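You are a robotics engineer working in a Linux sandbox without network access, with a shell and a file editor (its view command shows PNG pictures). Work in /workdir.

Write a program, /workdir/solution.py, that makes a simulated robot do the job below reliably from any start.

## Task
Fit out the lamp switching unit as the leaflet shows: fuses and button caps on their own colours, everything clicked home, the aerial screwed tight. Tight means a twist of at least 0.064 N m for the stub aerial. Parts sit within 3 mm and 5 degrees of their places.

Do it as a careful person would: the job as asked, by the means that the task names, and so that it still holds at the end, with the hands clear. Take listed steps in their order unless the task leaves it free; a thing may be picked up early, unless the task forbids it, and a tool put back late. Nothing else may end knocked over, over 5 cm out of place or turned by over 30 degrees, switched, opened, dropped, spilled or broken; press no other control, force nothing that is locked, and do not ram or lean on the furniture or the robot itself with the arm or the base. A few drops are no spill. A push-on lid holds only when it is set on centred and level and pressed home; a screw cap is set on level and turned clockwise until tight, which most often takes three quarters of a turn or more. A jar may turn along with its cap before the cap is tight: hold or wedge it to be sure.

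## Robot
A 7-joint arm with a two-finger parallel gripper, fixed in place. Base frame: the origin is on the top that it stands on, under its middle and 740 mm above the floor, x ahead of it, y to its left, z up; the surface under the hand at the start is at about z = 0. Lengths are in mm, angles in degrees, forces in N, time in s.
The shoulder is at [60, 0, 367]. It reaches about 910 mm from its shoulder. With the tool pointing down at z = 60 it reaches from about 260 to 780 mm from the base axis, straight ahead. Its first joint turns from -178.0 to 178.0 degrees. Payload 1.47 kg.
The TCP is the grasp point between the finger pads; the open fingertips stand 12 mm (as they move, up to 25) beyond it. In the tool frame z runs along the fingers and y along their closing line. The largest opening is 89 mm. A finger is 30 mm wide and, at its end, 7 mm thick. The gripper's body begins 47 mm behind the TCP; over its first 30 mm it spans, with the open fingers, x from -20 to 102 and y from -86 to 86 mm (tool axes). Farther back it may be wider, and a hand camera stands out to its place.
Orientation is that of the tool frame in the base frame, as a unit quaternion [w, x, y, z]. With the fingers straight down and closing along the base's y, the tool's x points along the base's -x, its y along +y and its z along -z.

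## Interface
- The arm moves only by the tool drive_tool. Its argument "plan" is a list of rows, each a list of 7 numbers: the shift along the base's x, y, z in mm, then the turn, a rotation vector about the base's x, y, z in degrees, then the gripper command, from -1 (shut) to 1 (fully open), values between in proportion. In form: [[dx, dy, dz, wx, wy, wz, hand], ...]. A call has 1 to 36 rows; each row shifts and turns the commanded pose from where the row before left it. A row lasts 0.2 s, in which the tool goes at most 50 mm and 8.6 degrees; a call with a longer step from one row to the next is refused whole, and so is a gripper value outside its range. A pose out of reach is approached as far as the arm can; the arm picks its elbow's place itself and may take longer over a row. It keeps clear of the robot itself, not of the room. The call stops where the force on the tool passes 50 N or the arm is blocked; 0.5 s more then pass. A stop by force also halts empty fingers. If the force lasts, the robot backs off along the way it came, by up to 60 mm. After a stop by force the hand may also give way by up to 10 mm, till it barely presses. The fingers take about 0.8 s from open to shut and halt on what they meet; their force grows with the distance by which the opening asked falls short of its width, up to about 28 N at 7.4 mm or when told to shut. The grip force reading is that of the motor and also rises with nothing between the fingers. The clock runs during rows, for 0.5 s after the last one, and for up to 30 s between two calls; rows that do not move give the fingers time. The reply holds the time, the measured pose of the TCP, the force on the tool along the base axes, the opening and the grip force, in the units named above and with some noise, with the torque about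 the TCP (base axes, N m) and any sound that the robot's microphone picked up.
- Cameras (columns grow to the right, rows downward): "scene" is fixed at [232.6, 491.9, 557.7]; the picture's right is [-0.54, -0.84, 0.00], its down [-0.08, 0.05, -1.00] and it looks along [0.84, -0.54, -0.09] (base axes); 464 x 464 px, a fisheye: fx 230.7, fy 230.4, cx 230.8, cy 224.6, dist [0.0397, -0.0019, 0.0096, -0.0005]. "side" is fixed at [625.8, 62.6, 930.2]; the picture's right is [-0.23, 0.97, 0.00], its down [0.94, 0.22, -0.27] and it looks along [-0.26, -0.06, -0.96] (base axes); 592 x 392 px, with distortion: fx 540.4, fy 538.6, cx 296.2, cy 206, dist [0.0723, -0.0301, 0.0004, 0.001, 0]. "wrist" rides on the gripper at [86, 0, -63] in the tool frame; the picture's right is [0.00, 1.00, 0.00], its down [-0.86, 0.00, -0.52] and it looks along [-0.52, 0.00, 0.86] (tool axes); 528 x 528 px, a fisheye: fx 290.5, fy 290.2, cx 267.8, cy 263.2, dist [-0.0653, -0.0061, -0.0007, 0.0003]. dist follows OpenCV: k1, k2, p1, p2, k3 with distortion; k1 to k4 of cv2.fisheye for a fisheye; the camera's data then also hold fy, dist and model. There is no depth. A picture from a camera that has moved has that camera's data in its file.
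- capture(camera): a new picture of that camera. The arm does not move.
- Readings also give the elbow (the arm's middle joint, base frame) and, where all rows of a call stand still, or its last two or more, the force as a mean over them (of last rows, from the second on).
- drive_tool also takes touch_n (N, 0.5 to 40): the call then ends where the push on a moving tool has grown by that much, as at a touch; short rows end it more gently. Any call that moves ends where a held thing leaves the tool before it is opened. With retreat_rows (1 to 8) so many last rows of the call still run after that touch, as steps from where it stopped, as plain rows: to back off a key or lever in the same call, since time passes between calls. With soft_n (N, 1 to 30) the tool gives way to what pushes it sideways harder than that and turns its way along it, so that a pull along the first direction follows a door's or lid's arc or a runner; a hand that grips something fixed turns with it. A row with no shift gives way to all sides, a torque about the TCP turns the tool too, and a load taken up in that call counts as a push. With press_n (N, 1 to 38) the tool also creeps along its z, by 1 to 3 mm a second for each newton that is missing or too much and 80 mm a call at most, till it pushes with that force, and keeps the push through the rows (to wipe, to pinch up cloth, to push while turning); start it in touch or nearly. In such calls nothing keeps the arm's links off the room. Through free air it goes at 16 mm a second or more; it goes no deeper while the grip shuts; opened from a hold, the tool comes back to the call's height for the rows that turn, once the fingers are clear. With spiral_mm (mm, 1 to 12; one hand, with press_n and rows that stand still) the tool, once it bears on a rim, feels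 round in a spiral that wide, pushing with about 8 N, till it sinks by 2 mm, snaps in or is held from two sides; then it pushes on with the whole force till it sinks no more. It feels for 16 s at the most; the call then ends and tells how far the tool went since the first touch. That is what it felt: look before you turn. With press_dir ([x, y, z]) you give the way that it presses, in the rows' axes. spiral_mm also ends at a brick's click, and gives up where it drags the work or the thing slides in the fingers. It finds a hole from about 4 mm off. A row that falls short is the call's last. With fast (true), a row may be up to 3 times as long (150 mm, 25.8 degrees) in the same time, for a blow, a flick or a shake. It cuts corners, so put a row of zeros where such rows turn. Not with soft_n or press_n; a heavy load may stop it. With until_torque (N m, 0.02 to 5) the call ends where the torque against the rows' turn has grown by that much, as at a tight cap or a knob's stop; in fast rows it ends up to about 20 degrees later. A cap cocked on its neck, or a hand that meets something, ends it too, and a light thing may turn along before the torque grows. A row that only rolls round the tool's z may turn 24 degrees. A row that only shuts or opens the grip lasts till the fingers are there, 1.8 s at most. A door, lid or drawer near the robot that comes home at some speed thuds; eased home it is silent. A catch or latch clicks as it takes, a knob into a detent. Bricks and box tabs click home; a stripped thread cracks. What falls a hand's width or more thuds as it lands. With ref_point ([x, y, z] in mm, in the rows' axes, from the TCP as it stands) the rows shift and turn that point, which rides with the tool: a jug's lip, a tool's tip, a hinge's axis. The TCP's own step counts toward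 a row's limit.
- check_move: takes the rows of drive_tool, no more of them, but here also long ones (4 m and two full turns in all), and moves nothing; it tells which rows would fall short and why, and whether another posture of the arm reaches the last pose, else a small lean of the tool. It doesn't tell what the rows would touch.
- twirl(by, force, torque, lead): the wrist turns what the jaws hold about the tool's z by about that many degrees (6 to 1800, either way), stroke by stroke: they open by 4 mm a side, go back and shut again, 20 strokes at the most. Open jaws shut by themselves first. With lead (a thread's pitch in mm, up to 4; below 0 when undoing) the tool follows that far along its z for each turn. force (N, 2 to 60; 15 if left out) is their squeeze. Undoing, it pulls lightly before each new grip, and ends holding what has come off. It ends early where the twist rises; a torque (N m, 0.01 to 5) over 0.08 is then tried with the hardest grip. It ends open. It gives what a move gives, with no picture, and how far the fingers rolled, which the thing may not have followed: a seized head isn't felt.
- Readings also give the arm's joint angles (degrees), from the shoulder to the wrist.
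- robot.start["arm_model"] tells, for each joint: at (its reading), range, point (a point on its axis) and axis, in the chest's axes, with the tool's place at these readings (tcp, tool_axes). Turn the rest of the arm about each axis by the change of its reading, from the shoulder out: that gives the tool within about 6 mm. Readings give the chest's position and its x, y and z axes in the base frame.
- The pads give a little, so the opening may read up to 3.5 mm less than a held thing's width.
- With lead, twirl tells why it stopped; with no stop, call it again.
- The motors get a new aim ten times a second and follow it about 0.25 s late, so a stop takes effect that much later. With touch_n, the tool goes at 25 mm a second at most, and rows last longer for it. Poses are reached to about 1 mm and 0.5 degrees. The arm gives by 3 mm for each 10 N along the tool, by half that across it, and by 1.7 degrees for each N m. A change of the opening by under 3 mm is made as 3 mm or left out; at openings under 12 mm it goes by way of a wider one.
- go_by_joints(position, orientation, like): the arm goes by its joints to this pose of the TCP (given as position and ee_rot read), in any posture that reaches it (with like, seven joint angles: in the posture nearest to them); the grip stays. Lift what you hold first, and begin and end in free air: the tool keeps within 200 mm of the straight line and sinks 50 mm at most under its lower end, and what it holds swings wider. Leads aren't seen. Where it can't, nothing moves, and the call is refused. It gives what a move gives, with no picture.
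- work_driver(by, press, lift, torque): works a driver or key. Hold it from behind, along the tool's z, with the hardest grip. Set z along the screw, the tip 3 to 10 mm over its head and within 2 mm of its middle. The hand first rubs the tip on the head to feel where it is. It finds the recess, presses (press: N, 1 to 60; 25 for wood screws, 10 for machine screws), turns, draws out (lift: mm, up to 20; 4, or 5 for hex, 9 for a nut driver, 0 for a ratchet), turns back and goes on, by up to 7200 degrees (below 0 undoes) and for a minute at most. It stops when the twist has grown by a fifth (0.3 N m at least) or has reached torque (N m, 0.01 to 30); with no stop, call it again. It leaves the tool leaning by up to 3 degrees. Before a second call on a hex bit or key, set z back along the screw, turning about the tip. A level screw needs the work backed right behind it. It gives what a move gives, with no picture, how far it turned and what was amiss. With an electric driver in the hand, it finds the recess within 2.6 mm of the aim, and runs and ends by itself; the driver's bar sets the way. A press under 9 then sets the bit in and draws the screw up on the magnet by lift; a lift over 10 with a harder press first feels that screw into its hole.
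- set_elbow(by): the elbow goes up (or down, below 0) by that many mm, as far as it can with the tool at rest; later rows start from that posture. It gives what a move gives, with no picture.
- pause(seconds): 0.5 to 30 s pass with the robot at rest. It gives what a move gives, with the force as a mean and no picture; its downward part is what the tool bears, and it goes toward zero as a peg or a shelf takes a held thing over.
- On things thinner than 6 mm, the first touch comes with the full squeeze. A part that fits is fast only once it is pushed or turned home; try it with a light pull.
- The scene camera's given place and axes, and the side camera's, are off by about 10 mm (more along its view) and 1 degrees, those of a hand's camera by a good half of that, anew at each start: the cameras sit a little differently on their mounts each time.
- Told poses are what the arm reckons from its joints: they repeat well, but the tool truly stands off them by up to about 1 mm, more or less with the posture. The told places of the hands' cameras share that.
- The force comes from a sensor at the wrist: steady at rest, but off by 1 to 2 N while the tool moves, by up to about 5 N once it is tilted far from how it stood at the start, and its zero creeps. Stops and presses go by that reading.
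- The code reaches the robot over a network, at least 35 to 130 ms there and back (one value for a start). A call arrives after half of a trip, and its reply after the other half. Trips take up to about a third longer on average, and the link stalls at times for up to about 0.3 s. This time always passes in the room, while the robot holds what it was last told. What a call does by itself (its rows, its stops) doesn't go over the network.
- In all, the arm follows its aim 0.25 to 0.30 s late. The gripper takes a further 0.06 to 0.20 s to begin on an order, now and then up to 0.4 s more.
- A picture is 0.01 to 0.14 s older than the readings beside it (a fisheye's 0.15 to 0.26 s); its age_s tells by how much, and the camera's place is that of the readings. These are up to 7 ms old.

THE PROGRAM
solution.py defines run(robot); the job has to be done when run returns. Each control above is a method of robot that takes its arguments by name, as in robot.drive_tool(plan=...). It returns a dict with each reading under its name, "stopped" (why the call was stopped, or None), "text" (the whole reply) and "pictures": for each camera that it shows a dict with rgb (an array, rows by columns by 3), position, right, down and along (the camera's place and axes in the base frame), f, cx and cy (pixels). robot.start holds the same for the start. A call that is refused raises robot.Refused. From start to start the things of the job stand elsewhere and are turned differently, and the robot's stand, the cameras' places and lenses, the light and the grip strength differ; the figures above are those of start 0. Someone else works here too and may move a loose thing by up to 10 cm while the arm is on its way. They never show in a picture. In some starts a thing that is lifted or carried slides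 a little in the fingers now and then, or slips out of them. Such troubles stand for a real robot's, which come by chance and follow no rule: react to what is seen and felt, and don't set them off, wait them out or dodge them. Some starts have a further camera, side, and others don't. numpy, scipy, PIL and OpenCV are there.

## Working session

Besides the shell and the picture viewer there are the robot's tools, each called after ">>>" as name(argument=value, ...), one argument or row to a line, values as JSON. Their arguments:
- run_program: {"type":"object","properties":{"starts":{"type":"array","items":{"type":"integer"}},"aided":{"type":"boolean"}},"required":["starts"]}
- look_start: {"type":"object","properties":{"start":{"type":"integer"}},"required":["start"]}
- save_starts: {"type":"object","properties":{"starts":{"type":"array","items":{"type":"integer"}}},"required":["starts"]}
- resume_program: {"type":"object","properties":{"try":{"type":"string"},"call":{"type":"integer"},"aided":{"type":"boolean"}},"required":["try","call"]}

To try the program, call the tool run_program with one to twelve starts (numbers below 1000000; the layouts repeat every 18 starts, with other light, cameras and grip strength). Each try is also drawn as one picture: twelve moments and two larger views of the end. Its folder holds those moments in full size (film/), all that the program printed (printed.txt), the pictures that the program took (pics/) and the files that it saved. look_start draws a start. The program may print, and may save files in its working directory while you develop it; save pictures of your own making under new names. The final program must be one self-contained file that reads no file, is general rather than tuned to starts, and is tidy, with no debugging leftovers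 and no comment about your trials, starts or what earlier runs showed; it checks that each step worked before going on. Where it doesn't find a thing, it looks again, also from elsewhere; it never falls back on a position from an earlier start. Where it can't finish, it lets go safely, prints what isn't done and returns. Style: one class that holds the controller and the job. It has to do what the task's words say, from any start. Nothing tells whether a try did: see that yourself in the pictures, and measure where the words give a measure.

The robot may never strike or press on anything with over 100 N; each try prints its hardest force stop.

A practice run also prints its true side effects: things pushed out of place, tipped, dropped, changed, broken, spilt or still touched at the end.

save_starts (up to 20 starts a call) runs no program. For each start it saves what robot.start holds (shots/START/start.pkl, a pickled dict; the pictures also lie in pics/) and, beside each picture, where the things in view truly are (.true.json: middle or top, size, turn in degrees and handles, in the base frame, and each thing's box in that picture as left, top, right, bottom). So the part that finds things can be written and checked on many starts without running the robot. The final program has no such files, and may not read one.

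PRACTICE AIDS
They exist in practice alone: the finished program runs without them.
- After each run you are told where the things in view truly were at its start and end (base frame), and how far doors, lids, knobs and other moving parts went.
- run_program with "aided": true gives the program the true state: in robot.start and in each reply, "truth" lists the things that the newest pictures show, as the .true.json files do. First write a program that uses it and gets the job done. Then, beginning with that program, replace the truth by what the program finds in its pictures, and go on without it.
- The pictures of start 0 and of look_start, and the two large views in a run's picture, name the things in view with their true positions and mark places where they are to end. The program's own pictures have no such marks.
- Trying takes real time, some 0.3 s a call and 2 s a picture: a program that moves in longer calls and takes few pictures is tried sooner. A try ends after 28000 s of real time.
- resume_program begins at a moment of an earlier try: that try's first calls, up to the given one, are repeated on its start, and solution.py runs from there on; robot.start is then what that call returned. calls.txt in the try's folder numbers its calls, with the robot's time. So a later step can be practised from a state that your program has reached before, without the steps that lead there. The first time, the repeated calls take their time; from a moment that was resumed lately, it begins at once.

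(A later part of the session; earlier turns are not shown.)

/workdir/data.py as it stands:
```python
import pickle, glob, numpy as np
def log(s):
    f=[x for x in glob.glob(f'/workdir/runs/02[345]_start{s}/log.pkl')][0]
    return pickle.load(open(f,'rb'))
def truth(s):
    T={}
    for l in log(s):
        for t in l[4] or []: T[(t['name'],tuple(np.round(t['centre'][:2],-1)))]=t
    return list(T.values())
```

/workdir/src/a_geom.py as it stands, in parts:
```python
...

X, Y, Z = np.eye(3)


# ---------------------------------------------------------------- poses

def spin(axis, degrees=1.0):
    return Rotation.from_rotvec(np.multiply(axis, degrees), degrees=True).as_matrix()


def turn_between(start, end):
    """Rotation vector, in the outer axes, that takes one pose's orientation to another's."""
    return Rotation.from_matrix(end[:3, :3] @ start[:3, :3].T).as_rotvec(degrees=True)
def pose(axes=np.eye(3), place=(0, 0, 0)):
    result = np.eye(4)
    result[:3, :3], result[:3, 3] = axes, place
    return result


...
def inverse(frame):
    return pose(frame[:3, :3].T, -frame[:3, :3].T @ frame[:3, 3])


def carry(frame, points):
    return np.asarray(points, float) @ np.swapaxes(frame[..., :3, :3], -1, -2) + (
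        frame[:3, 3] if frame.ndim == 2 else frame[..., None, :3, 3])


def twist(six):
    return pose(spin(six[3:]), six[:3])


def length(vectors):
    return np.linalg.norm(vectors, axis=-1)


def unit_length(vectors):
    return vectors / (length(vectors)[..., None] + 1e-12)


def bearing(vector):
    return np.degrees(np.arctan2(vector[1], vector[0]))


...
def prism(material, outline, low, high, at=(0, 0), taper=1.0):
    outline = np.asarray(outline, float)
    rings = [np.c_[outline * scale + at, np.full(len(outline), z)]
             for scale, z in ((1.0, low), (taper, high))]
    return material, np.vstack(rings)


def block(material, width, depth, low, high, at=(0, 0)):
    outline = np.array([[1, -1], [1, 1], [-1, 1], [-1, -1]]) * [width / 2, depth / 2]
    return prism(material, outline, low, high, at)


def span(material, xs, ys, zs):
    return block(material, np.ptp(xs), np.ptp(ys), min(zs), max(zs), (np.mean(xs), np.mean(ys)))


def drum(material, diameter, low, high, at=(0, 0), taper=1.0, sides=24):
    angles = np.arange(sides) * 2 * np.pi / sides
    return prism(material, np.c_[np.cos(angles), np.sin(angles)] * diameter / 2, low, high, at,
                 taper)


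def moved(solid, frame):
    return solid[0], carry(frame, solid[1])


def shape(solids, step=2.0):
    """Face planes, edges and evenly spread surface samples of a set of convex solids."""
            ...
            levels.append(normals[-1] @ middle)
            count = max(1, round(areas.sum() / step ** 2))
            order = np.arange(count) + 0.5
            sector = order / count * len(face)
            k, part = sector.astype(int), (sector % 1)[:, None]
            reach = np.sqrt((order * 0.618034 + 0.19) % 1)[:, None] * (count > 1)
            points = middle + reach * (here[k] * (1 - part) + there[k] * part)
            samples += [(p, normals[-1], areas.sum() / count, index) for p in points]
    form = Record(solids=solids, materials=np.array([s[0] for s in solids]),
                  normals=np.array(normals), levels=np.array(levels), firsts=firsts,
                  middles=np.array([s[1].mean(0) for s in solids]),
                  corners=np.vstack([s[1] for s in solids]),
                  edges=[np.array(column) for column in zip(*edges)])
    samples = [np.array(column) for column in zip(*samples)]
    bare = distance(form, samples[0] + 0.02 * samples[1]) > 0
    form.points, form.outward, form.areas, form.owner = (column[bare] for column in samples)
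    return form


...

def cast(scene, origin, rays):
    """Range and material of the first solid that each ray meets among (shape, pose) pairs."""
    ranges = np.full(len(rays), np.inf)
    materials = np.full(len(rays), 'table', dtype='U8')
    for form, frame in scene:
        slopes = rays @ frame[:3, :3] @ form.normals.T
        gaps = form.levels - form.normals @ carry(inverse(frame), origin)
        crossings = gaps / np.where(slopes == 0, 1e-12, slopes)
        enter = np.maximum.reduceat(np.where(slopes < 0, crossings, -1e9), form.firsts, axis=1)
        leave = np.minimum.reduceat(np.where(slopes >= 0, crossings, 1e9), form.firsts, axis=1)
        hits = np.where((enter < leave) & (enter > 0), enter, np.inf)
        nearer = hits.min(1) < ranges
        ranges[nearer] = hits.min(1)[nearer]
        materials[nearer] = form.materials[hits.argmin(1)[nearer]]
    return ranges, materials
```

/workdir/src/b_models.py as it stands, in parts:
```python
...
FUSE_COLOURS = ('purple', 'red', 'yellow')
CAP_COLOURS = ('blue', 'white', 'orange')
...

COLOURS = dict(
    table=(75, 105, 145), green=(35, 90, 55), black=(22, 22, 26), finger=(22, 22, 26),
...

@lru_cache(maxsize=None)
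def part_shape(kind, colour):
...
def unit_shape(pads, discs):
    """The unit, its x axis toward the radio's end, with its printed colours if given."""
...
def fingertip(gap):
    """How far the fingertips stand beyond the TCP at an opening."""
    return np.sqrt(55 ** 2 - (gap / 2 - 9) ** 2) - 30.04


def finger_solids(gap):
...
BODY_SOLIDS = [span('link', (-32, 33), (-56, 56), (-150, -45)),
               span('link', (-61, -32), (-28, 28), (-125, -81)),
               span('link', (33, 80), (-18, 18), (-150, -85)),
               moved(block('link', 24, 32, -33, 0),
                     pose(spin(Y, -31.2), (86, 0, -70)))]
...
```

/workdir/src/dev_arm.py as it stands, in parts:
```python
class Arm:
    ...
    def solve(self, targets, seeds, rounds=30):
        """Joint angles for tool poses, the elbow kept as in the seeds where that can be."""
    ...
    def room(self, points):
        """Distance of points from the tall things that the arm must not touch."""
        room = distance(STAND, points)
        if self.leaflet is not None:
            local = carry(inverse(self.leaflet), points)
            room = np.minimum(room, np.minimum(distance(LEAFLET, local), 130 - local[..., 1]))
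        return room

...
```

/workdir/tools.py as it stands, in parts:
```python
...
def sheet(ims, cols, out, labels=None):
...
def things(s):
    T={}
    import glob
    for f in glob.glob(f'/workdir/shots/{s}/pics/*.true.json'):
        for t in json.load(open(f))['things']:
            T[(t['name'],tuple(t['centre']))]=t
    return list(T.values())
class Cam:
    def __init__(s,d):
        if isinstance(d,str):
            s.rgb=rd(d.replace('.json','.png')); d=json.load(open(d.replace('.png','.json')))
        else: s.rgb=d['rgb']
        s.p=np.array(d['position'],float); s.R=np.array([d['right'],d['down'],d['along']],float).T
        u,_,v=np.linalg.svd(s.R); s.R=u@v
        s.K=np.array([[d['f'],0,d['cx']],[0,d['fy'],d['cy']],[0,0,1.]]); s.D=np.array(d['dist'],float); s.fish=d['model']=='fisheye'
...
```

View /workdir/tmp/a.png

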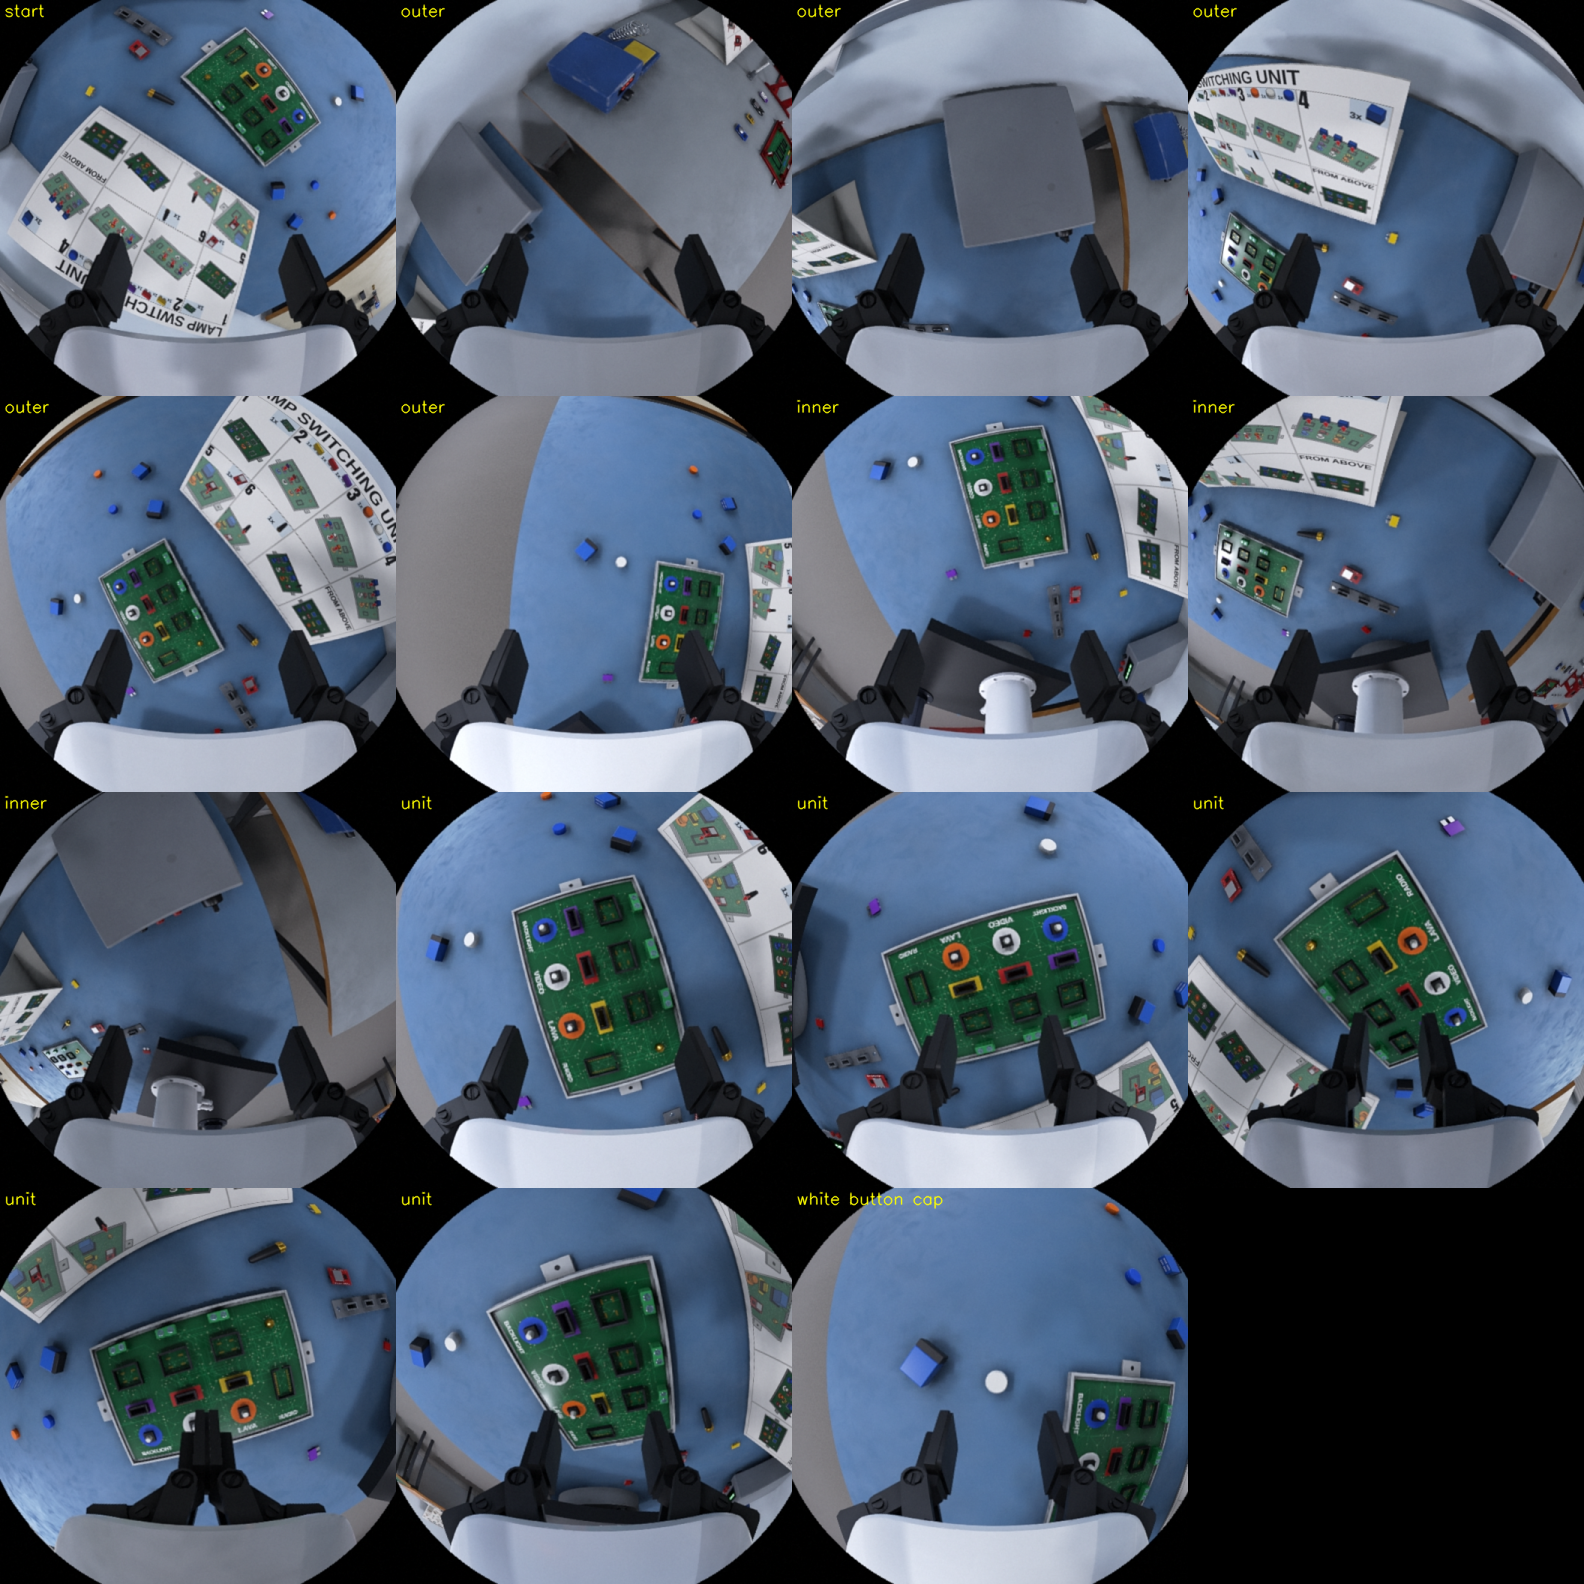

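```bash
cd /workdir && python - <<'EOF'
import re
s=open('src/a_geom.py').read()
old=s[s.index('def cast(scene'):]
new='''def cast(scene, origin, rays):
    """Range and material of the first solid that each ray meets among the scene's things."""
    ranges = np.full(len(rays), np.inf)
    materials = np.full(len(rays), TABLE)
    for thing in scene:
        form, eye = thing.form, carry(inverse(thing.frame), origin)
        local = rays @ thing.frame[:3, :3]
        gaps = form.levels - form.normals @ eye
        for (material, corners), faces in zip(form.solids, form.faces):
            sights = unit_length(corners - eye)
            ahead = unit_length(sights.sum(0))
            cone = (sights @ ahead).min()
            near = np.flatnonzero(local @ ahead >= (cone if cone > 0 else -1))
            slopes = form.normals[faces] @ local[near].T
            crossings = gaps[faces, None] / np.where(slopes == 0, 1e-12, slopes)
            enter = np.where(slopes < 0, crossings, 0).max(0)
            leave = np.where(slopes >= 0, crossings, ranges[near]).min(0)
            hit = (enter > 0) & (enter < np.minimum(leave, ranges[near]))
            ranges[near[hit]], materials[near[hit]] = enter[hit], MATERIALS.index(material)
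    return ranges, materials
'''
s=s.replace(old,new)
s=s.replace('''    form = Record(solids=solids, materials=np.array([s[0] for s in solids]),
                  normals=np.array(normals), levels=np.array(levels), firsts=firsts,
''','''    form = Record(solids=solids, materials=np.array([MATERIALS.index(s[0]) for s in solids]),
                  normals=np.array(normals), levels=np.array(levels), firsts=firsts,
                  faces=[slice(a, b) for a, b in zip(firsts, firsts[1:] + [None])],
''')
s=s.replace('''X, Y, Z = np.eye(3)
''','''X, Y, Z = np.eye(3)

COLOURS = dict(
    table=(75, 105, 145), green=(35, 90, 55), black=(22, 22, 26), finger=(22, 22, 26),
    blue=(35, 70, 190), white=(215, 215, 220), orange=(210, 95, 35), purple=(100, 45, 150),
    red=(165, 30, 35), yellow=(190, 160, 30), brass=(160, 120, 30), grey=(160, 160, 168),
    metal=(130, 132, 140), rack=(85, 85, 92), other=(55, 150, 95), link=(22, 22, 26))
MATERIALS = list(COLOURS)
PALETTE = np.array(list(COLOURS.values()), float)
TABLE, FINGER, OTHER, LINK = map(MATERIALS.index, ('table', 'finger', 'other', 'link'))
''')
open('src/a_geom.py','w').write(s)
s=open('src/b_models.py').read()
a=s.index('COLOURS = dict('); b=s.index('@lru_cache',a)
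s=s[:a]+'\n'+s[b:]
open('src/b_models.py','w').write(s)
EOF
cat > src/c_edges.py <<'EOF'


# ---------------------------------------------------------------- the fisheye on the wrist

def camera_pose(picture):
    axes = np.array([picture['right'], picture['down'], picture['along']], float).T
    return pose(Rotation.from_matrix(axes).as_matrix(), picture['position'])


def make_view(picture, tool, gap, mount):
    """A picture with its lens, the pose of the hand and the corrected pose of the camera."""
    angles = np.linspace(0, 1.3, 600)
    told = camera_pose(picture)
    return Record(rgb=np.asarray(picture['rgb'], np.float32), told=told, camera=told @ mount,
                  focal=np.array([picture['f'], picture['fy']]), angles=angles,
                  centre=np.array([picture['cx'], picture['cy']]),
                  lens=np.append(np.asarray(picture['dist'])[::-1], 1),
                  hand=Record(form=hand_shape(round(gap, 1)), frame=tool))


def bent(view, angles):
    return angles * np.polyval(view.lens, angles * angles)


def project(view, points):
    local = (points - view.camera[:3, 3]) @ view.camera[:3, :3]
    radius = np.hypot(local[..., 0], local[..., 1]) + 1e-9
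    angles = np.minimum(np.arctan2(radius, local[..., 2]), view.angles[-1])
    return local[..., :2] * (bent(view, angles) / radius)[..., None] * view.focal + view.centre


def rays_through(view, pixels):
    flat = (pixels - view.centre) / view.focal
    angles = np.interp(length(flat), bent(view, view.angles), view.angles)[..., None]
    local = np.concatenate([unit_length(flat) * np.sin(angles), np.cos(angles)], -1)
    return local @ view.camera[:3, :3].T


def on_plane(view, pixels, height):
    rays, eye = rays_through(view, pixels), view.camera[:3, 3]
    return eye + rays * (height - eye[2]) / np.minimum(rays[..., 2:], -1e-3)


def in_frame(view, pixels, border=0):
    size = np.array(view.rgb.shape[1::-1])
    return (((pixels >= border) & (pixels <= size - 1 - border)).all(-1)
            & (length(pixels - view.centre) < 0.52 * size[0] - border))


# ---------------------------------------------------------------- fitting outlines

def outline(view, thing, scene):
    """Points on a thing's visible outlines, their normals in the picture and their contrast."""
    form, frame, eye = thing.form, thing.frame, view.camera[:3, 3]
    starts, ends, left, right, owner = form.edges
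    front = form.normals @ carry(inverse(frame), eye) > form.levels
    chosen = np.flatnonzero((front[left] != front[right]) & (form.materials[owner] < OTHER))
    spans = length(project(view, carry(frame, starts[chosen]))
                   - project(view, carry(frame, ends[chosen])))
    counts = np.clip(np.round(spans / 2.5), 1, 30).astype(int)
    edge, spans = np.repeat(chosen, counts), np.repeat(spans, counts)
    share = np.concatenate([(np.arange(n) + 0.5) / n for n in counts])
    local = starts[edge] + share[:, None] * (ends - starts)[edge]
    points = carry(frame, local)
    sights, pixels = unit_length(points - eye), project(view, points)
    outward = unit_length(np.cross(sights, (ends - starts)[edge] @ frame[:3, :3].T))
    outward *= np.sign((outward * (points - carry(frame, form.middles)[owner[edge]])).sum(1))[:, None]
    probes = np.vstack([sights + outward * step / view.focal[0] for step in (-2, -0.3, 0.3, 2.2)])
    ranges, seen = (column.reshape(4, -1) for column in cast(scene, eye, probes))
    own = form.materials[owner[edge]]
    contrast = (PALETTE[seen[2]] - PALETTE[own]) @ (np.eye(3) - 0.2)
    good = ((seen[0] == own) & (seen[1] == own) & (seen[2] == seen[3]) & (seen[2] < OTHER)
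            & (ranges[1] > length(points - eye) - 4) & (length(contrast) > 15)
            & (ranges[2] > length(points - eye) - 4)
            & ((spans < 12) | (abs(share - 0.5) < 0.5 - 2 / spans.clip(1)))
            & (spans > 0.5) & in_frame(view, pixels, 6))
    along = unit_length(project(view, points + 1e-3 * (ends - starts)[edge] @ frame[:3, :3].T)
                        - pixels)
    normals = along[:, ::-1] * [1, -1]
    normals *= np.sign((normals * (project(view, points + 0.1 * outward) - pixels)).sum(1))[:, None]
    return Record(local=local[good], points=points[good], pixels=pixels[good],
                  normals=normals[good], contrast=unit_length(contrast[good]),
                  owner=owner[edge][good])


def edge_offsets(view, line, reach):
    """How far, in pixels, the picture's edges lie outside an outline, and how plain they are."""
    steps = np.arange(-reach - 4, reach + 4.01, 0.25)
    places = line.pixels[:, None] + steps[:, None] * line.normals[:, None]
    along = line.normals[:, None, ::-1] * [1, -1]
    profile = np.mean([cv2.remap(view.rgb, (places + side * along).astype(np.float32), None,
                                 cv2.INTER_LINEAR) for side in (-1, 0, 1)], 0) / 255
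    rise = ((profile[:, 8:] - profile[:, :-8]) @ (np.eye(3) - 0.2) * line.contrast[:, None]).sum(2)
    liking = np.exp(-0.5 * (steps[4:-4] / (1.2 * reach)) ** 2) * (abs(steps[4:-4]) <= reach)
    best, rows = (rise * liking).argmax(1) + 4, np.arange(len(rise))
    light = profile[rows[:, None], best[:, None] + np.arange(-9, 10)] ** 2.2
    inner, outer = light[:, :2].mean(1), light[:, -2:].mean(1)
    mixed = ((light.mean(1) - inner) * (outer - inner)).sum(1) / (length(outer - inner) ** 2 + 1e-9)
    fine = (0.5 - mixed) * 19 / 4
    return steps[best] + fine.clip(-2, 2), np.clip(rise[rows, best - 4] / 0.08, 0, 1) * (abs(fine) < 1.3)


def edge_terms(view, thing, scene, reach):
    """An outline with its offsets and their change, per mm, as its points move in the room."""
    line = outline(view, thing, scene)
    if len(line.points) == 0:
        return None
    line.offsets, line.weights = edge_offsets(view, line, reach)
    line.slopes = np.stack([((project(view, line.points + 0.01 * axis) - line.pixels)
                             * line.normals).sum(1) / 0.01 for axis in np.eye(3)], 1)
    return line


def levers(line, frame):
    """Change of the offsets with a shift and turn of the outline along a frame's own axes."""
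    turns = np.radians(np.cross(line.points - frame[:3, 3], line.slopes))
    return np.hstack([line.slopes @ frame[:3, :3], turns @ frame[:3, :3]])


def robust_step(slopes, offsets, weights, drift, spread, reach):
    """The step that best meets the offsets, stray ones aside, and the spread of the unknowns."""
    step = np.zeros(len(spread))
    for _ in range(8):
        misses = (offsets - slopes @ step) / max(0.3, reach / 5)
        trust = weights / (1 + misses ** 2) / (0.6 * max(1, reach / 3)) ** 2
        normal = slopes.T @ (slopes * trust[:, None]) + np.diag(1 / np.square(spread))
        step = np.linalg.solve(normal, slopes.T @ (trust * offsets) - drift / np.square(spread))
    return step


def refine(views, thing, others, spread, reaches, axes=np.eye(3)):
    """Fit a thing's frame to its outlines; gives the share of them that the pictures bear out.

    spread limits the three shifts and three turns along the given axes, about the thing's middle.
    """
    drift, support = np.zeros(6), 0.0
    for reach in reaches:
        lines = [edge_terms(view, thing, [thing, view.hand] + others, reach) for view in views]
        lines = [line for line in lines if line is not None]
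        if sum(len(line.points) for line in lines) < 8:
            return 0.0
        pivot = pose(axes, middle_of(thing))
        slopes = np.vstack([levers(line, pivot) for line in lines])
        offsets = np.concatenate([line.offsets for line in lines])
        weights = np.concatenate([line.weights for line in lines])
        step = robust_step(slopes, offsets, weights, drift, spread, reach)
        thing.frame, drift = pivot @ twist(step) @ inverse(pivot) @ thing.frame, drift + step
        support = np.mean(weights * (abs(offsets - slopes @ step) < 1))
    return support


def middle_of(thing):
    corners = thing.form.corners
    return carry(thing.frame, (corners.min(0) + corners.max(0)) / 2)


def calibrate(views, unit, mount, reaches):
    """Fit the camera's mount together with the unit, from its outlines and the fingers'."""
    spread = np.concatenate([[6, 6, 6, 0.7, 0.7, 0.7], [20, 20, 0.5, 0.1, 0.1, 10]]
                            + [[0.4, 0.4, 0.4, 0.06, 0.06, 0.06]] * len(views))
    drift = np.zeros(len(spread))
    for reach in reaches:
        slopes, offsets, weights = [], [], []
        for index, view in enumerate(views):
            for thing in (unit, view.hand):
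                line = edge_terms(view, thing, [unit, view.hand], reach)
                if line is None:
                    continue
                rows = np.zeros((len(line.points), len(spread)))
                rows[:, :6] = -levers(line, view.camera)
                own = slice(12 + 6 * index, 18 + 6 * index)
                if thing is unit:
                    rows[:, 6:12] = levers(line, unit.frame)
                    rows[:, own] = levers(line, view.hand.frame)
                slopes.append(rows)
                offsets.append(line.offsets)
                weights.append(line.weights * (1 if thing is unit else FINGER_TRUST))
        drift[12:] = 0
        step = robust_step(np.vstack(slopes), np.concatenate(offsets), np.concatenate(weights),
                           drift, spread, reach)
        mount, unit.frame = mount @ twist(step[:6]), unit.frame @ twist(step[6:12])
        drift += step
        for view in views:
            view.camera = view.told @ mount
    return mount


FINGER_TRUST = 0.0
EOF
cat >> src/b_models.py <<'EOF'


@lru_cache(maxsize=None)
def hand_shape(gap):
    return shape(finger_solids(gap) + BODY_SOLIDS[:1], 40)
EOF
cat > lib.py <<'EOF'
import glob,sys
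from data import *
from tools import sheet
import os
for f in os.environ.get('PARTS','a_geom b_models c_edges').split(): exec(compile(open(f'/workdir/src/{f}.py').read(),f,'exec'))
np.set_printoptions(precision=2,suppress=True,linewidth=170)
def six(F): return np.r_[F[:3,3],Rotation.from_matrix(F[:3,:3]).as_rotvec(degrees=True)]
def dots(view,lines,k=3,box=None):
    im=cv2.resize(view.rgb.clip(0,255).astype(np.uint8),None,fx=k,fy=k,interpolation=cv2.INTER_CUBIC)
    for l in lines:
        if l is None: continue
        for p in l.pixels: cv2.circle(im,tuple(np.round(((p+.5)*k-.5)*8).astype(int)),7,(0,255,255),-1,cv2.LINE_AA,3)
    if box: x,y,w,h=[int(v*k) for v in box]; im=im[max(0,y):y+h,max(0,x):x+w]
    return im
EOF
cat > t1.py <<'EOF'
from lib import *
import time
out={}
for s in range(18):
    L=log(s); u=[t for t in truth(s) if t['name'].startswith('lamp')][0]
    V=[make_view(l[1],l[3],l[2],np.eye(4)) for l in L if l[0] in('unit','inner','start')]
    unit=Record(form=unit_shape(FUSE_COLOURS,CAP_COLOURS),frame=pose(spin(Z,u['yaw']),u['centre'][:2]+[0]))
    t=time.time()
    M=calibrate(V,unit,np.eye(4),(14,9,6,4,3,2,2))
    ls=[edge_terms(v,unit,[unit,v.hand],2) for v in V]
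    print(s,len(V),six(M),six(unit.frame)[:5]-(u['centre'][:2]+[0,0,0]),round(bearing(unit.frame[:3,0])-u['yaw'],1),np.array([np.median(abs(l.offsets)) for l in ls if l])[-5:],round(time.time()-t,1))
    out[s]=(M,unit.frame)
pickle.dump(out,open('tmp/cal.pkl','wb'))
EOF
python t1.py
```

```text
0 8 [ -0.21  -2.7  -10.06  -0.14   0.01   0.01] [ 0.41  0.07 -0.06 -0.1   0.01] 0.4 [0.42 0.29 0.38 0.29 0.34] 0.8
1 11 [-2.4   2.81  1.74  0.12 -0.16  0.03] [ 0.49  0.37 -0.22 -0.14 -0.07] 0.1 [0.23 0.26 0.36 0.46 0.33] 1.1
2 11 [ 0.2   0.91 -0.56  0.19 -0.15  0.57] [ 0.67  0.16 -0.13 -0.06 -0.05] -0.4 [0.27 0.46 0.34 0.47 0.34] 1.1
3 11 [-1.22  5.   -3.81 -0.38 -0.34 -0.19] [ 0.34 -0.57 -0.25 -0.21  0.01] -0.3 [0.32 0.43 0.21 0.42 0.31] 1.1
4 10 [-5.2  -3.76  0.58 -0.14  0.22 -0.29] [ 0.3   1.08 -0.03 -0.   -0.05] 0.3 [0.29 0.32 0.29 0.36 0.33] 1.0
5 10 [-7.44  2.71  7.66  0.33  0.17  0.34] [ 0.08 -0.14 -0.1  -0.01  0.09] -0.1 [0.43 0.2  0.15 0.41 0.27] 1.0
6 11 [ 3.01  2.3   4.03  0.21  0.46 -0.12] [ 0.77  0.51  0.07 -0.04  0.17] -0.0 [0.32 0.31 0.33 0.42 0.29] 1.1
7 11 [ 3.09 -0.18 -6.1  -0.09  0.17 -0.53] [-1.28 -0.32 -0.2  -0.05  0.08] 0.1 [0.31 0.34 0.32 0.53 0.29] 1.1
8 11 [ 2.06  4.28  1.34  0.1  -0.6   0.  ] [-0.37 -0.35  0.05 -0.18  0.  ] -0.5 [0.24 0.22 0.23 0.37 0.36] 1.1
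9 11 [-1.66 -0.57  2.29 -0.36  0.61 -0.35] [ 0.97 -0.1   0.03 -0.16 -0.04] 0.6 [0.27 0.26 0.19 0.43 0.58] 1.1
10 11 [-3.61  0.79 -3.29 -0.29  0.01  0.15] [ 0.56 -0.46  0.   -0.13 -0.06] 0.1 [0.35 0.46 0.29 0.41 0.51] 1.1
11 10 [ 2.   -2.57 -0.5   0.07  0.52  0.16] [-0.62 -0.17 -0.16 -0.04  0.08] 0.2 [0.35 0.3  0.41 0.36 0.32] 1.0
12 11 [-2.09  1.64 -5.32  0.02  0.3  -0.32] [-0.26 -0.81 -0.43 -0.22 -0.04] 0.2 [0.37 0.23 0.34 0.53 0.25] 1.1
13 10 [-0.18  3.63 -3.43  0.17 -0.26 -0.28] [ 0.03 -0.39 -0.19 -0.06  0.12] 0.7 [0.33 0.4  0.23 0.34 0.28] 1.0
14 9 [-2.13  4.14 -6.81 -0.08 -0.37 -0.42] [-0.16 -0.54 -0.02 -0.01  0.17] 0.2 [0.32 0.32 0.3  0.4  0.26] 0.9
15 11 [-4.04 -0.07 -9.82  0.11  0.22  0.27] [ 0.04 -0.17 -0.1   0.    0.07] -0.4 [0.25 0.3  0.25 0.26 0.32] 1.1
16 11 [-2.99  1.94  4.64  0.74  0.23  0.08] [-0.31 -0.14 -0.1  -0.17  0.05] 0.2 [0.24 0.21 0.18 0.37 0.31] 1.1
17 11 [ 6.72 -5.16  8.13 -0.22  0.11  0.32] [-0.62 -0.22 -0.1   0.03  0.08] 0.5 [0.43 0.36 0.44 0.39 0.31] 1.1
```

```bash
cd /workdir && cat > t2.py <<'EOF'
from lib import *
C=pickle.load(open('tmp/cal.pkl','rb'))
s=int(sys.argv[1]); M,U=C[s]; L=[l for l in log(s) if l[0]=='unit']
unit=Record(form=unit_shape(FUSE_COLOURS,CAP_COLOURS),frame=U)
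l=L[int(sys.argv[2])]; v=make_view(l[1],l[3],l[2],M)
v.rgb=255*(v.rgb/255)**.7
im=dots(v,[outline(v,t,[unit,v.hand]) for t in (unit,v.hand)],4,(70,60,400,380))
sheet([im],1,'tmp/a.png')
EOF
python t2.py 6 1
```

```text
(no output)
```

View /workdir/tmp/a.png

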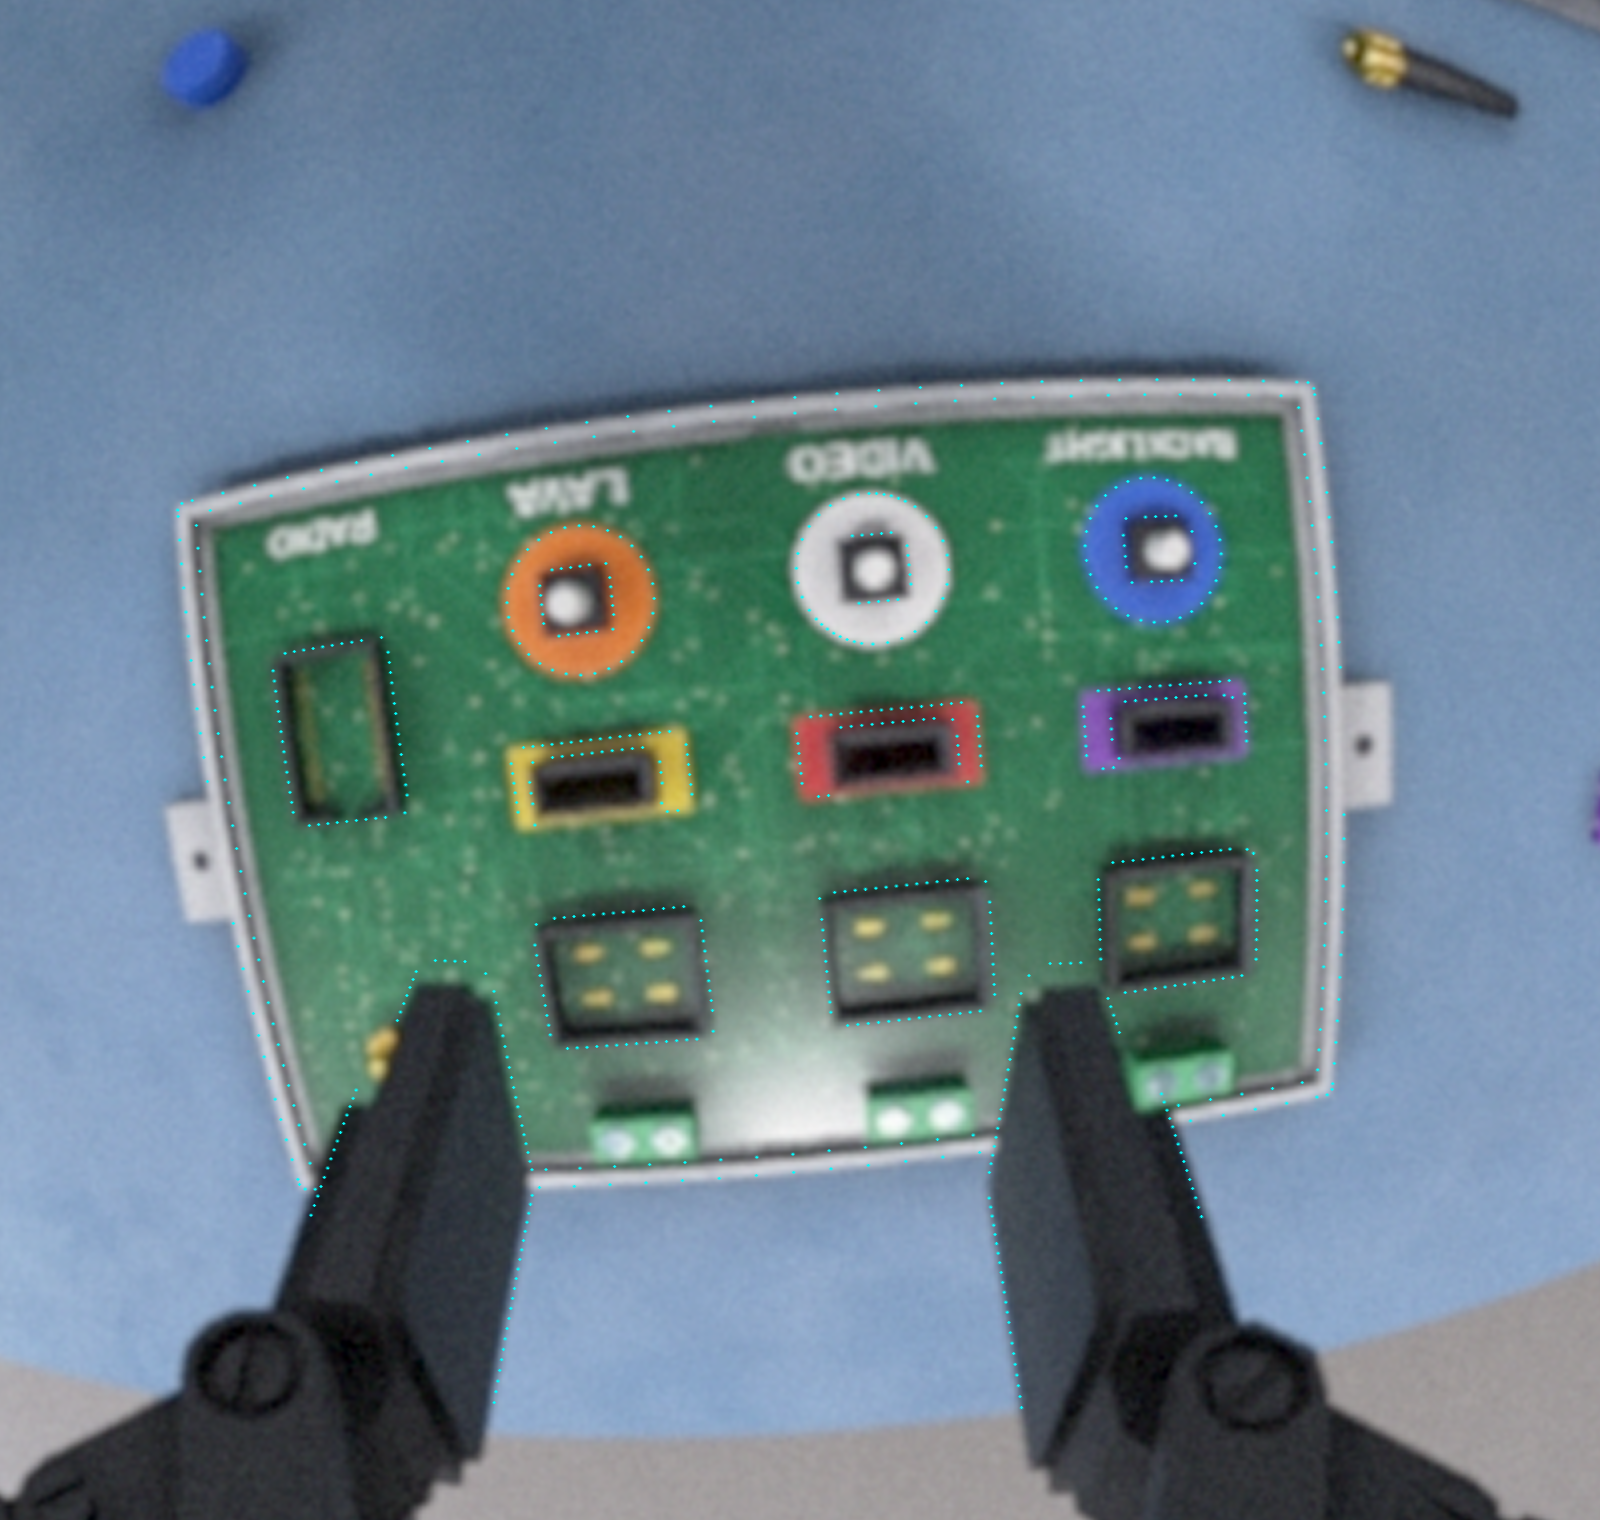

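```bash
cd /workdir && cat > fitlib.py <<'EOF'
from lib import *
exec(open('src/c_edges.py').read().replace("owner=owner[edge][good])","owner=owner[edge][good],edge=edge[good],share=share[good])"))
def edges_of(solids):
    A=[];B=[]
    for _,c in solids:
        n=len(c)//2
        for i in range(n):
            j=(i+1)%n; A+=[c[i],c[n+i],c[j]]; B+=[c[j],c[n+j],c[n+j]]
    return np.array(A),np.array(B)
def param_cols(line,frame,model,P,free):
    A0,B0=edges_of(model(P)); cols=[]
    for k in free:
        A,B=edges_of(model({**P,k:P[k]+.01})); d=((A-A0)[line.edge]*(1-line.share[:,None])+(B-B0)[line.edge]*line.share[:,None])/.01
        cols.append(((d@frame[:3,:3].T)*line.slopes).sum(1))
    return np.array(cols).T
EOF
cat > t3.py <<'EOF'
from fitlib import *
C=pickle.load(open('tmp/cal.pkl','rb'))
def umodel(P):
    B=8.
    S=[block('green',P['bw'],P['bd'],0,B,(P['cx'],P['cy']))]
    for side in(-1,1):
        S+=[block('grey',P['cw'],2.5,0,P['ch'],(P['cx'],P['cy']+side*(P['cd']/2-1.25))),block('grey',2.5,P['cd'],0,P['ch'],(P['cx']+side*(P['cw']/2-1.25),P['cy'])),block('other',18,27,0,3,(side*131,0)),
          block('other',240,2,0,B+.01,(0,side*76.6)),block('other',2,156,0,B+.01,(side*118.6,0))]
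    for i,(pad,disc) in enumerate(zip(FUSE_COLOURS,CAP_COLOURS)):
        x=-24+(i-1)*P['pitch']
        S+=[block('black',P['fw'],P['fd'],B,P['fh'],(x,-9)),block('black',P['rw'],P['rd'],B,P['rh'],(x+P['rx'],P['rv'])),block('black',P['sw'],P['sw'],B,P['sh'],(x,P['bv'])),
          drum('other',7,P['sh'],20,(x,P['bv']),sides=8),block('other',60,10,B,20,(x,62)),block(pad,P['pw'],P['pd'],B,B+P['ph'],(x,-9)),drum(disc,P['dd'],B,B+P['ph'],(x,P['bv']),sides=32)]
    S+=[block('black',P['aw'],P['ad'],B,P['ah'],(P['au'],P['av'])),drum('brass',P['jw'],B,P['jh'],(P['ju'],P['jv']),sides=12),drum('brass',P['kw'],P['jh'],P['kh'],(P['ju'],P['jv']),sides=12)]
    return S
def slab(m,half,ch,ys,z0,z1):
    o=[(half,z0),(half,z1-ch),(half-ch,z1),(ch-half,z1),(-half,z1-ch),(-half,z0)]
    return moved(prism(m,o,-max(ys),-min(ys)),pose(spin(X,90)))
def fmodel(P,gap):
    tip=fingertip(gap)+P['dz']; S=[]; g=gap/2+P['dg']
    for side in(-1,1):
        ys=lambda a,b:side*(g+np.array([a,b]))
        S+=[slab('finger',P['qh'],P['qc'],ys(0,P['qt']),tip-32,tip-P['qz']),slab('finger',P['lh'],P['lc'],ys(P['qt'],P['lt']),tip-32,tip),
            span('finger',(-P['bh'],P['bh']),ys(P['lt'],P['bt']),(tip-40,tip-P['bz'])),span('link',(-15,15),ys(0,22),(tip-32,tip-60)),span('link',(-11,11),ys(0,43),(tip-48,tip-85))]
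    return S+BODY_SOLIDS[:1]
PU=dict(bw=239,bd=155,cx=0,cy=0,cw=244,cd=160,ch=12,pitch=58,fw=24.7,fd=10.7,fh=17.5,rw=33.5,rd=26.2,rh=15.5,rx=0,rv=32,sw=13,sh=14,bv=-45,pw=36,pd=16,ph=.3,dd=30,aw=24.7,ad=36.4,ah=14,au=88,av=-25,jw=10,jh=11,ju=88,jv=45,kw=6,kh=21.5)
PF=dict(dz=0,dg=0,qh=15,qc=1,qt=1,qz=1,lh=16,lc=3,lt=7,bh=7.5,bt=13,bz=8)
fu=[k for k in PU if k not in('bw','bd')]; ff=list(PF)
VV={s:[make_view(l[1],l[3],l[2],C[s][0]) for l in log(s) if l[0] in('unit','inner')] for s in range(18)}
G={s:[l[2] for l in log(s) if l[0] in('unit','inner')] for s in range(18)}
Ms={s:C[s][0] for s in C}; Us={s:C[s][1] for s in C}; npar=len(fu)+len(ff); drift=np.zeros(npar)
for reach in (6,4,3,2,2,2):
    form=shape(umodel(PU),30); H=np.diag(np.ones(npar)/2**2); b=-drift/2**2; keep={}; res=[[],[]]
    for s,V in VV.items():
        unit=Record(form=form,frame=Us[s]); n=12+6*len(V); J=[];r=[];w=[];kind=[]
        for i,v in enumerate(V):
            gap=G[s][i]; v.hand.form=shape(fmodel(PF,gap),40); v.camera=v.told@Ms[s]
            for t in(unit,v.hand):
                l=edge_terms(v,t,[unit,v.hand],reach)
                if l is None: continue
                R=np.zeros((len(l.points),npar+n)); R[:,npar:npar+6]=-levers(l,v.camera)
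                if t is unit: R[:,:len(fu)]=param_cols(l,t.frame,umodel,PU,fu); R[:,npar+6:npar+12]=levers(l,t.frame); R[:,npar+12+6*i:npar+18+6*i]=levers(l,v.hand.frame)
                else: R[:,len(fu):npar]=param_cols(l,t.frame,lambda P:fmodel(P,gap),PF,ff)
                J.append(R); r.append(l.offsets); w.append(l.weights); kind+=[t is unit]*len(R)
        J=np.vstack(J); r=np.concatenate(r); w=np.concatenate(w); kind=np.array(kind)
        sp=np.concatenate([[6,6,6,.7,.7,.7],[20,20,.5,.1,.1,10]]+[[.4,.4,.4,.06,.06,.06]]*len(V))
        d0=np.zeros(n); d0[:6]=six(Ms[s]); d0[8:11]=Us[s][2,3],np.degrees(Us[s][2,1]),-np.degrees(Us[s][2,0])
        st=robust_step(J[:,npar:],r,w,d0,sp,reach); e=r-J[:,npar:]@st
        res[0].append(e[kind&(w>.5)]); res[1].append(e[~kind&(w>.5)])
        t=w/(1+(e/max(.3,reach/5))**2)/.36; N=J.T@(J*t[:,None]); N[npar:,npar:]+=np.diag(1/sp**2); g=J.T@(t*r); g[npar:]-=d0/sp**2
        K=np.linalg.inv(N[npar:,npar:]); H+=N[:npar,:npar]-N[:npar,npar:]@K@N[npar:,:npar]; b+=g[:npar]-N[:npar,npar:]@K@g[npar:]; keep[s]=(K,N[npar:,:npar],g[npar:])
    dp=np.linalg.solve(H,b); drift+=dp
    for k,d in zip(fu,dp): PU[k]+=d
    for k,d in zip(ff,dp[len(fu):]): PF[k]+=d
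    PF['qc']=max(PF['qc'],.2); PU['ph']=max(PU['ph'],.03)
    for s,(K,N,g) in keep.items():
        st=K@(g-N@dp); Ms[s]=Ms[s]@twist(st[:6]); Us[s]=Us[s]@twist(st[6:12])
    print(reach,[np.median(abs(np.concatenate(x))).round(3) for x in res])
sd=np.sqrt(np.diag(np.linalg.inv(H)))
print(' '.join(f'{k}={({**PU,**PF})[k]:.2f}({s:.2f})' for k,s in zip(fu+ff,sd)))
for s in Ms: print(s,six(Ms[s]),six(Ms[s])-six(C[s][0]),Us[s][2,3].round(2))
pickle.dump({s:(Ms[s],Us[s]) for s in Ms},open('tmp/cal2.pkl','wb'))
ims=[]
for s,i in((6,4),(6,5),(14,6)):
    v=VV[s][i]; v.rgb=255*(v.rgb/255)**.6; ims.append(dots(v,[outline(v,v.hand,[v.hand])],4,(165,280,130,150)))
sheet(ims,3,'tmp/a.png')
EOF
time python t3.py
```

```text
6 [np.float64(0.232), np.float64(0.559)]
4 [np.float64(0.201), np.float64(0.436)]
3 [np.float64(0.196), np.float64(0.398)]
2 [np.float64(0.189), np.float64(0.365)]
2 [np.float64(0.187), np.float64(0.348)]
2 [np.float64(0.186), np.float64(0.34)]
cx=-0.14(0.01) cy=-0.10(0.01) cw=242.89(0.07) cd=158.99(0.05) ch=13.20(0.03) pitch=57.89(0.02) fw=24.65(0.03) fd=10.37(0.02) fh=17.50(0.04) rw=33.27(0.02) rd=26.13(0.02) rh=15.15(0.04) rx=0.08(0.01) rv=31.95(0.02) sw=13.20(0.02) sh=14.35(0.06) bv=-44.94(0.01) pw=35.89(0.02) pd=16.18(0.02) ph=0.46(0.03) dd=29.74(0.02) aw=24.78(0.04) ad=36.48(0.04) ah=13.30(0.06) au=87.67(0.04) av=-24.99(0.02) jw=6.33(0.06) jh=17.96(0.20) ju=88.01(0.04) jv=44.97(0.03) kw=5.85(0.08) kh=19.39(0.12) dz=-0.23(0.57) dg=-0.06(0.01) qh=15.00(0.03) qc=2.13(0.06) qt=2.11(0.08) qz=0.89(0.56) lh=15.86(0.05) lc=2.27(0.57) lt=6.92(0.02) bh=7.97(0.05) bt=13.77(0.02) bz=11.13(0.56)
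0 [-1.07 -2.83 -9.95 -0.17  0.14 -0.11] [-0.86 -0.13  0.11 -0.03  0.13 -0.12] 0.08
1 [-3.08  2.59  1.65  0.08 -0.05  0.02] [-0.68 -0.23 -0.09 -0.04  0.11 -0.01] -0.1
2 [-0.25  1.32 -0.65  0.27 -0.1   0.61] [-0.45  0.41 -0.09  0.08  0.05  0.03] 0.19
3 [-1.89  4.61 -3.72 -0.46 -0.26 -0.15] [-0.66 -0.39  0.09 -0.08  0.08  0.04] -0.14
4 [-5.26 -4.05  0.93 -0.14  0.22 -0.17] [-0.05 -0.29  0.35 -0.    0.    0.12] -0.13
5 [-7.46  2.76  7.69  0.32  0.17  0.5 ] [-0.03  0.05  0.03 -0.01 -0.    0.16] 0.08
6 [ 2.85  1.91  3.58  0.11  0.47 -0.19] [-0.16 -0.39 -0.46 -0.1   0.01 -0.07] 0.61
7 [ 2.55 -0.34 -5.69 -0.09  0.24 -0.5 ] [-0.55 -0.17  0.4   0.01  0.07  0.03] -0.33
8 [ 1.44  3.83  1.46  0.04 -0.51 -0.07] [-0.62 -0.46  0.12 -0.06  0.09 -0.07] -0.05
9 [-2.11 -0.71  2.24 -0.41  0.69 -0.29] [-0.45 -0.14 -0.05 -0.05  0.08  0.05] 0.25
10 [-4.31  0.2  -3.75 -0.42  0.12  0.25] [-0.7  -0.58 -0.46 -0.14  0.11  0.1 ] 0.64
11 [ 1.25 -2.99 -0.22  0.    0.61  0.17] [-0.75 -0.42  0.28 -0.07  0.09  0.02] -0.29
12 [-2.47  1.48 -5.24 -0.    0.35 -0.35] [-0.38 -0.16  0.08 -0.03  0.05 -0.03] -0.41
13 [-0.82  3.82 -2.9   0.24 -0.18  0.  ] [-0.64  0.19  0.53  0.07  0.08  0.28] -0.42
14 [-2.2   3.78 -6.56 -0.1  -0.38 -0.46] [-0.07 -0.36  0.25 -0.02 -0.01 -0.04] -0.09
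15 [-4.69 -0.58 -9.48 -0.01  0.32  0.23] [-0.64 -0.51  0.34 -0.12  0.09 -0.04] -0.26
16 [-3.5   1.78  4.74  0.7   0.29  0.32] [-0.51 -0.17  0.09 -0.03  0.06  0.24] -0.03
17 [ 6.53 -4.98  8.29 -0.17  0.09  0.48] [-0.19  0.17  0.16  0.05 -0.01  0.16] -0.03
real	1m11.367s
user	1m23.522s
sys	0m0.711s
```

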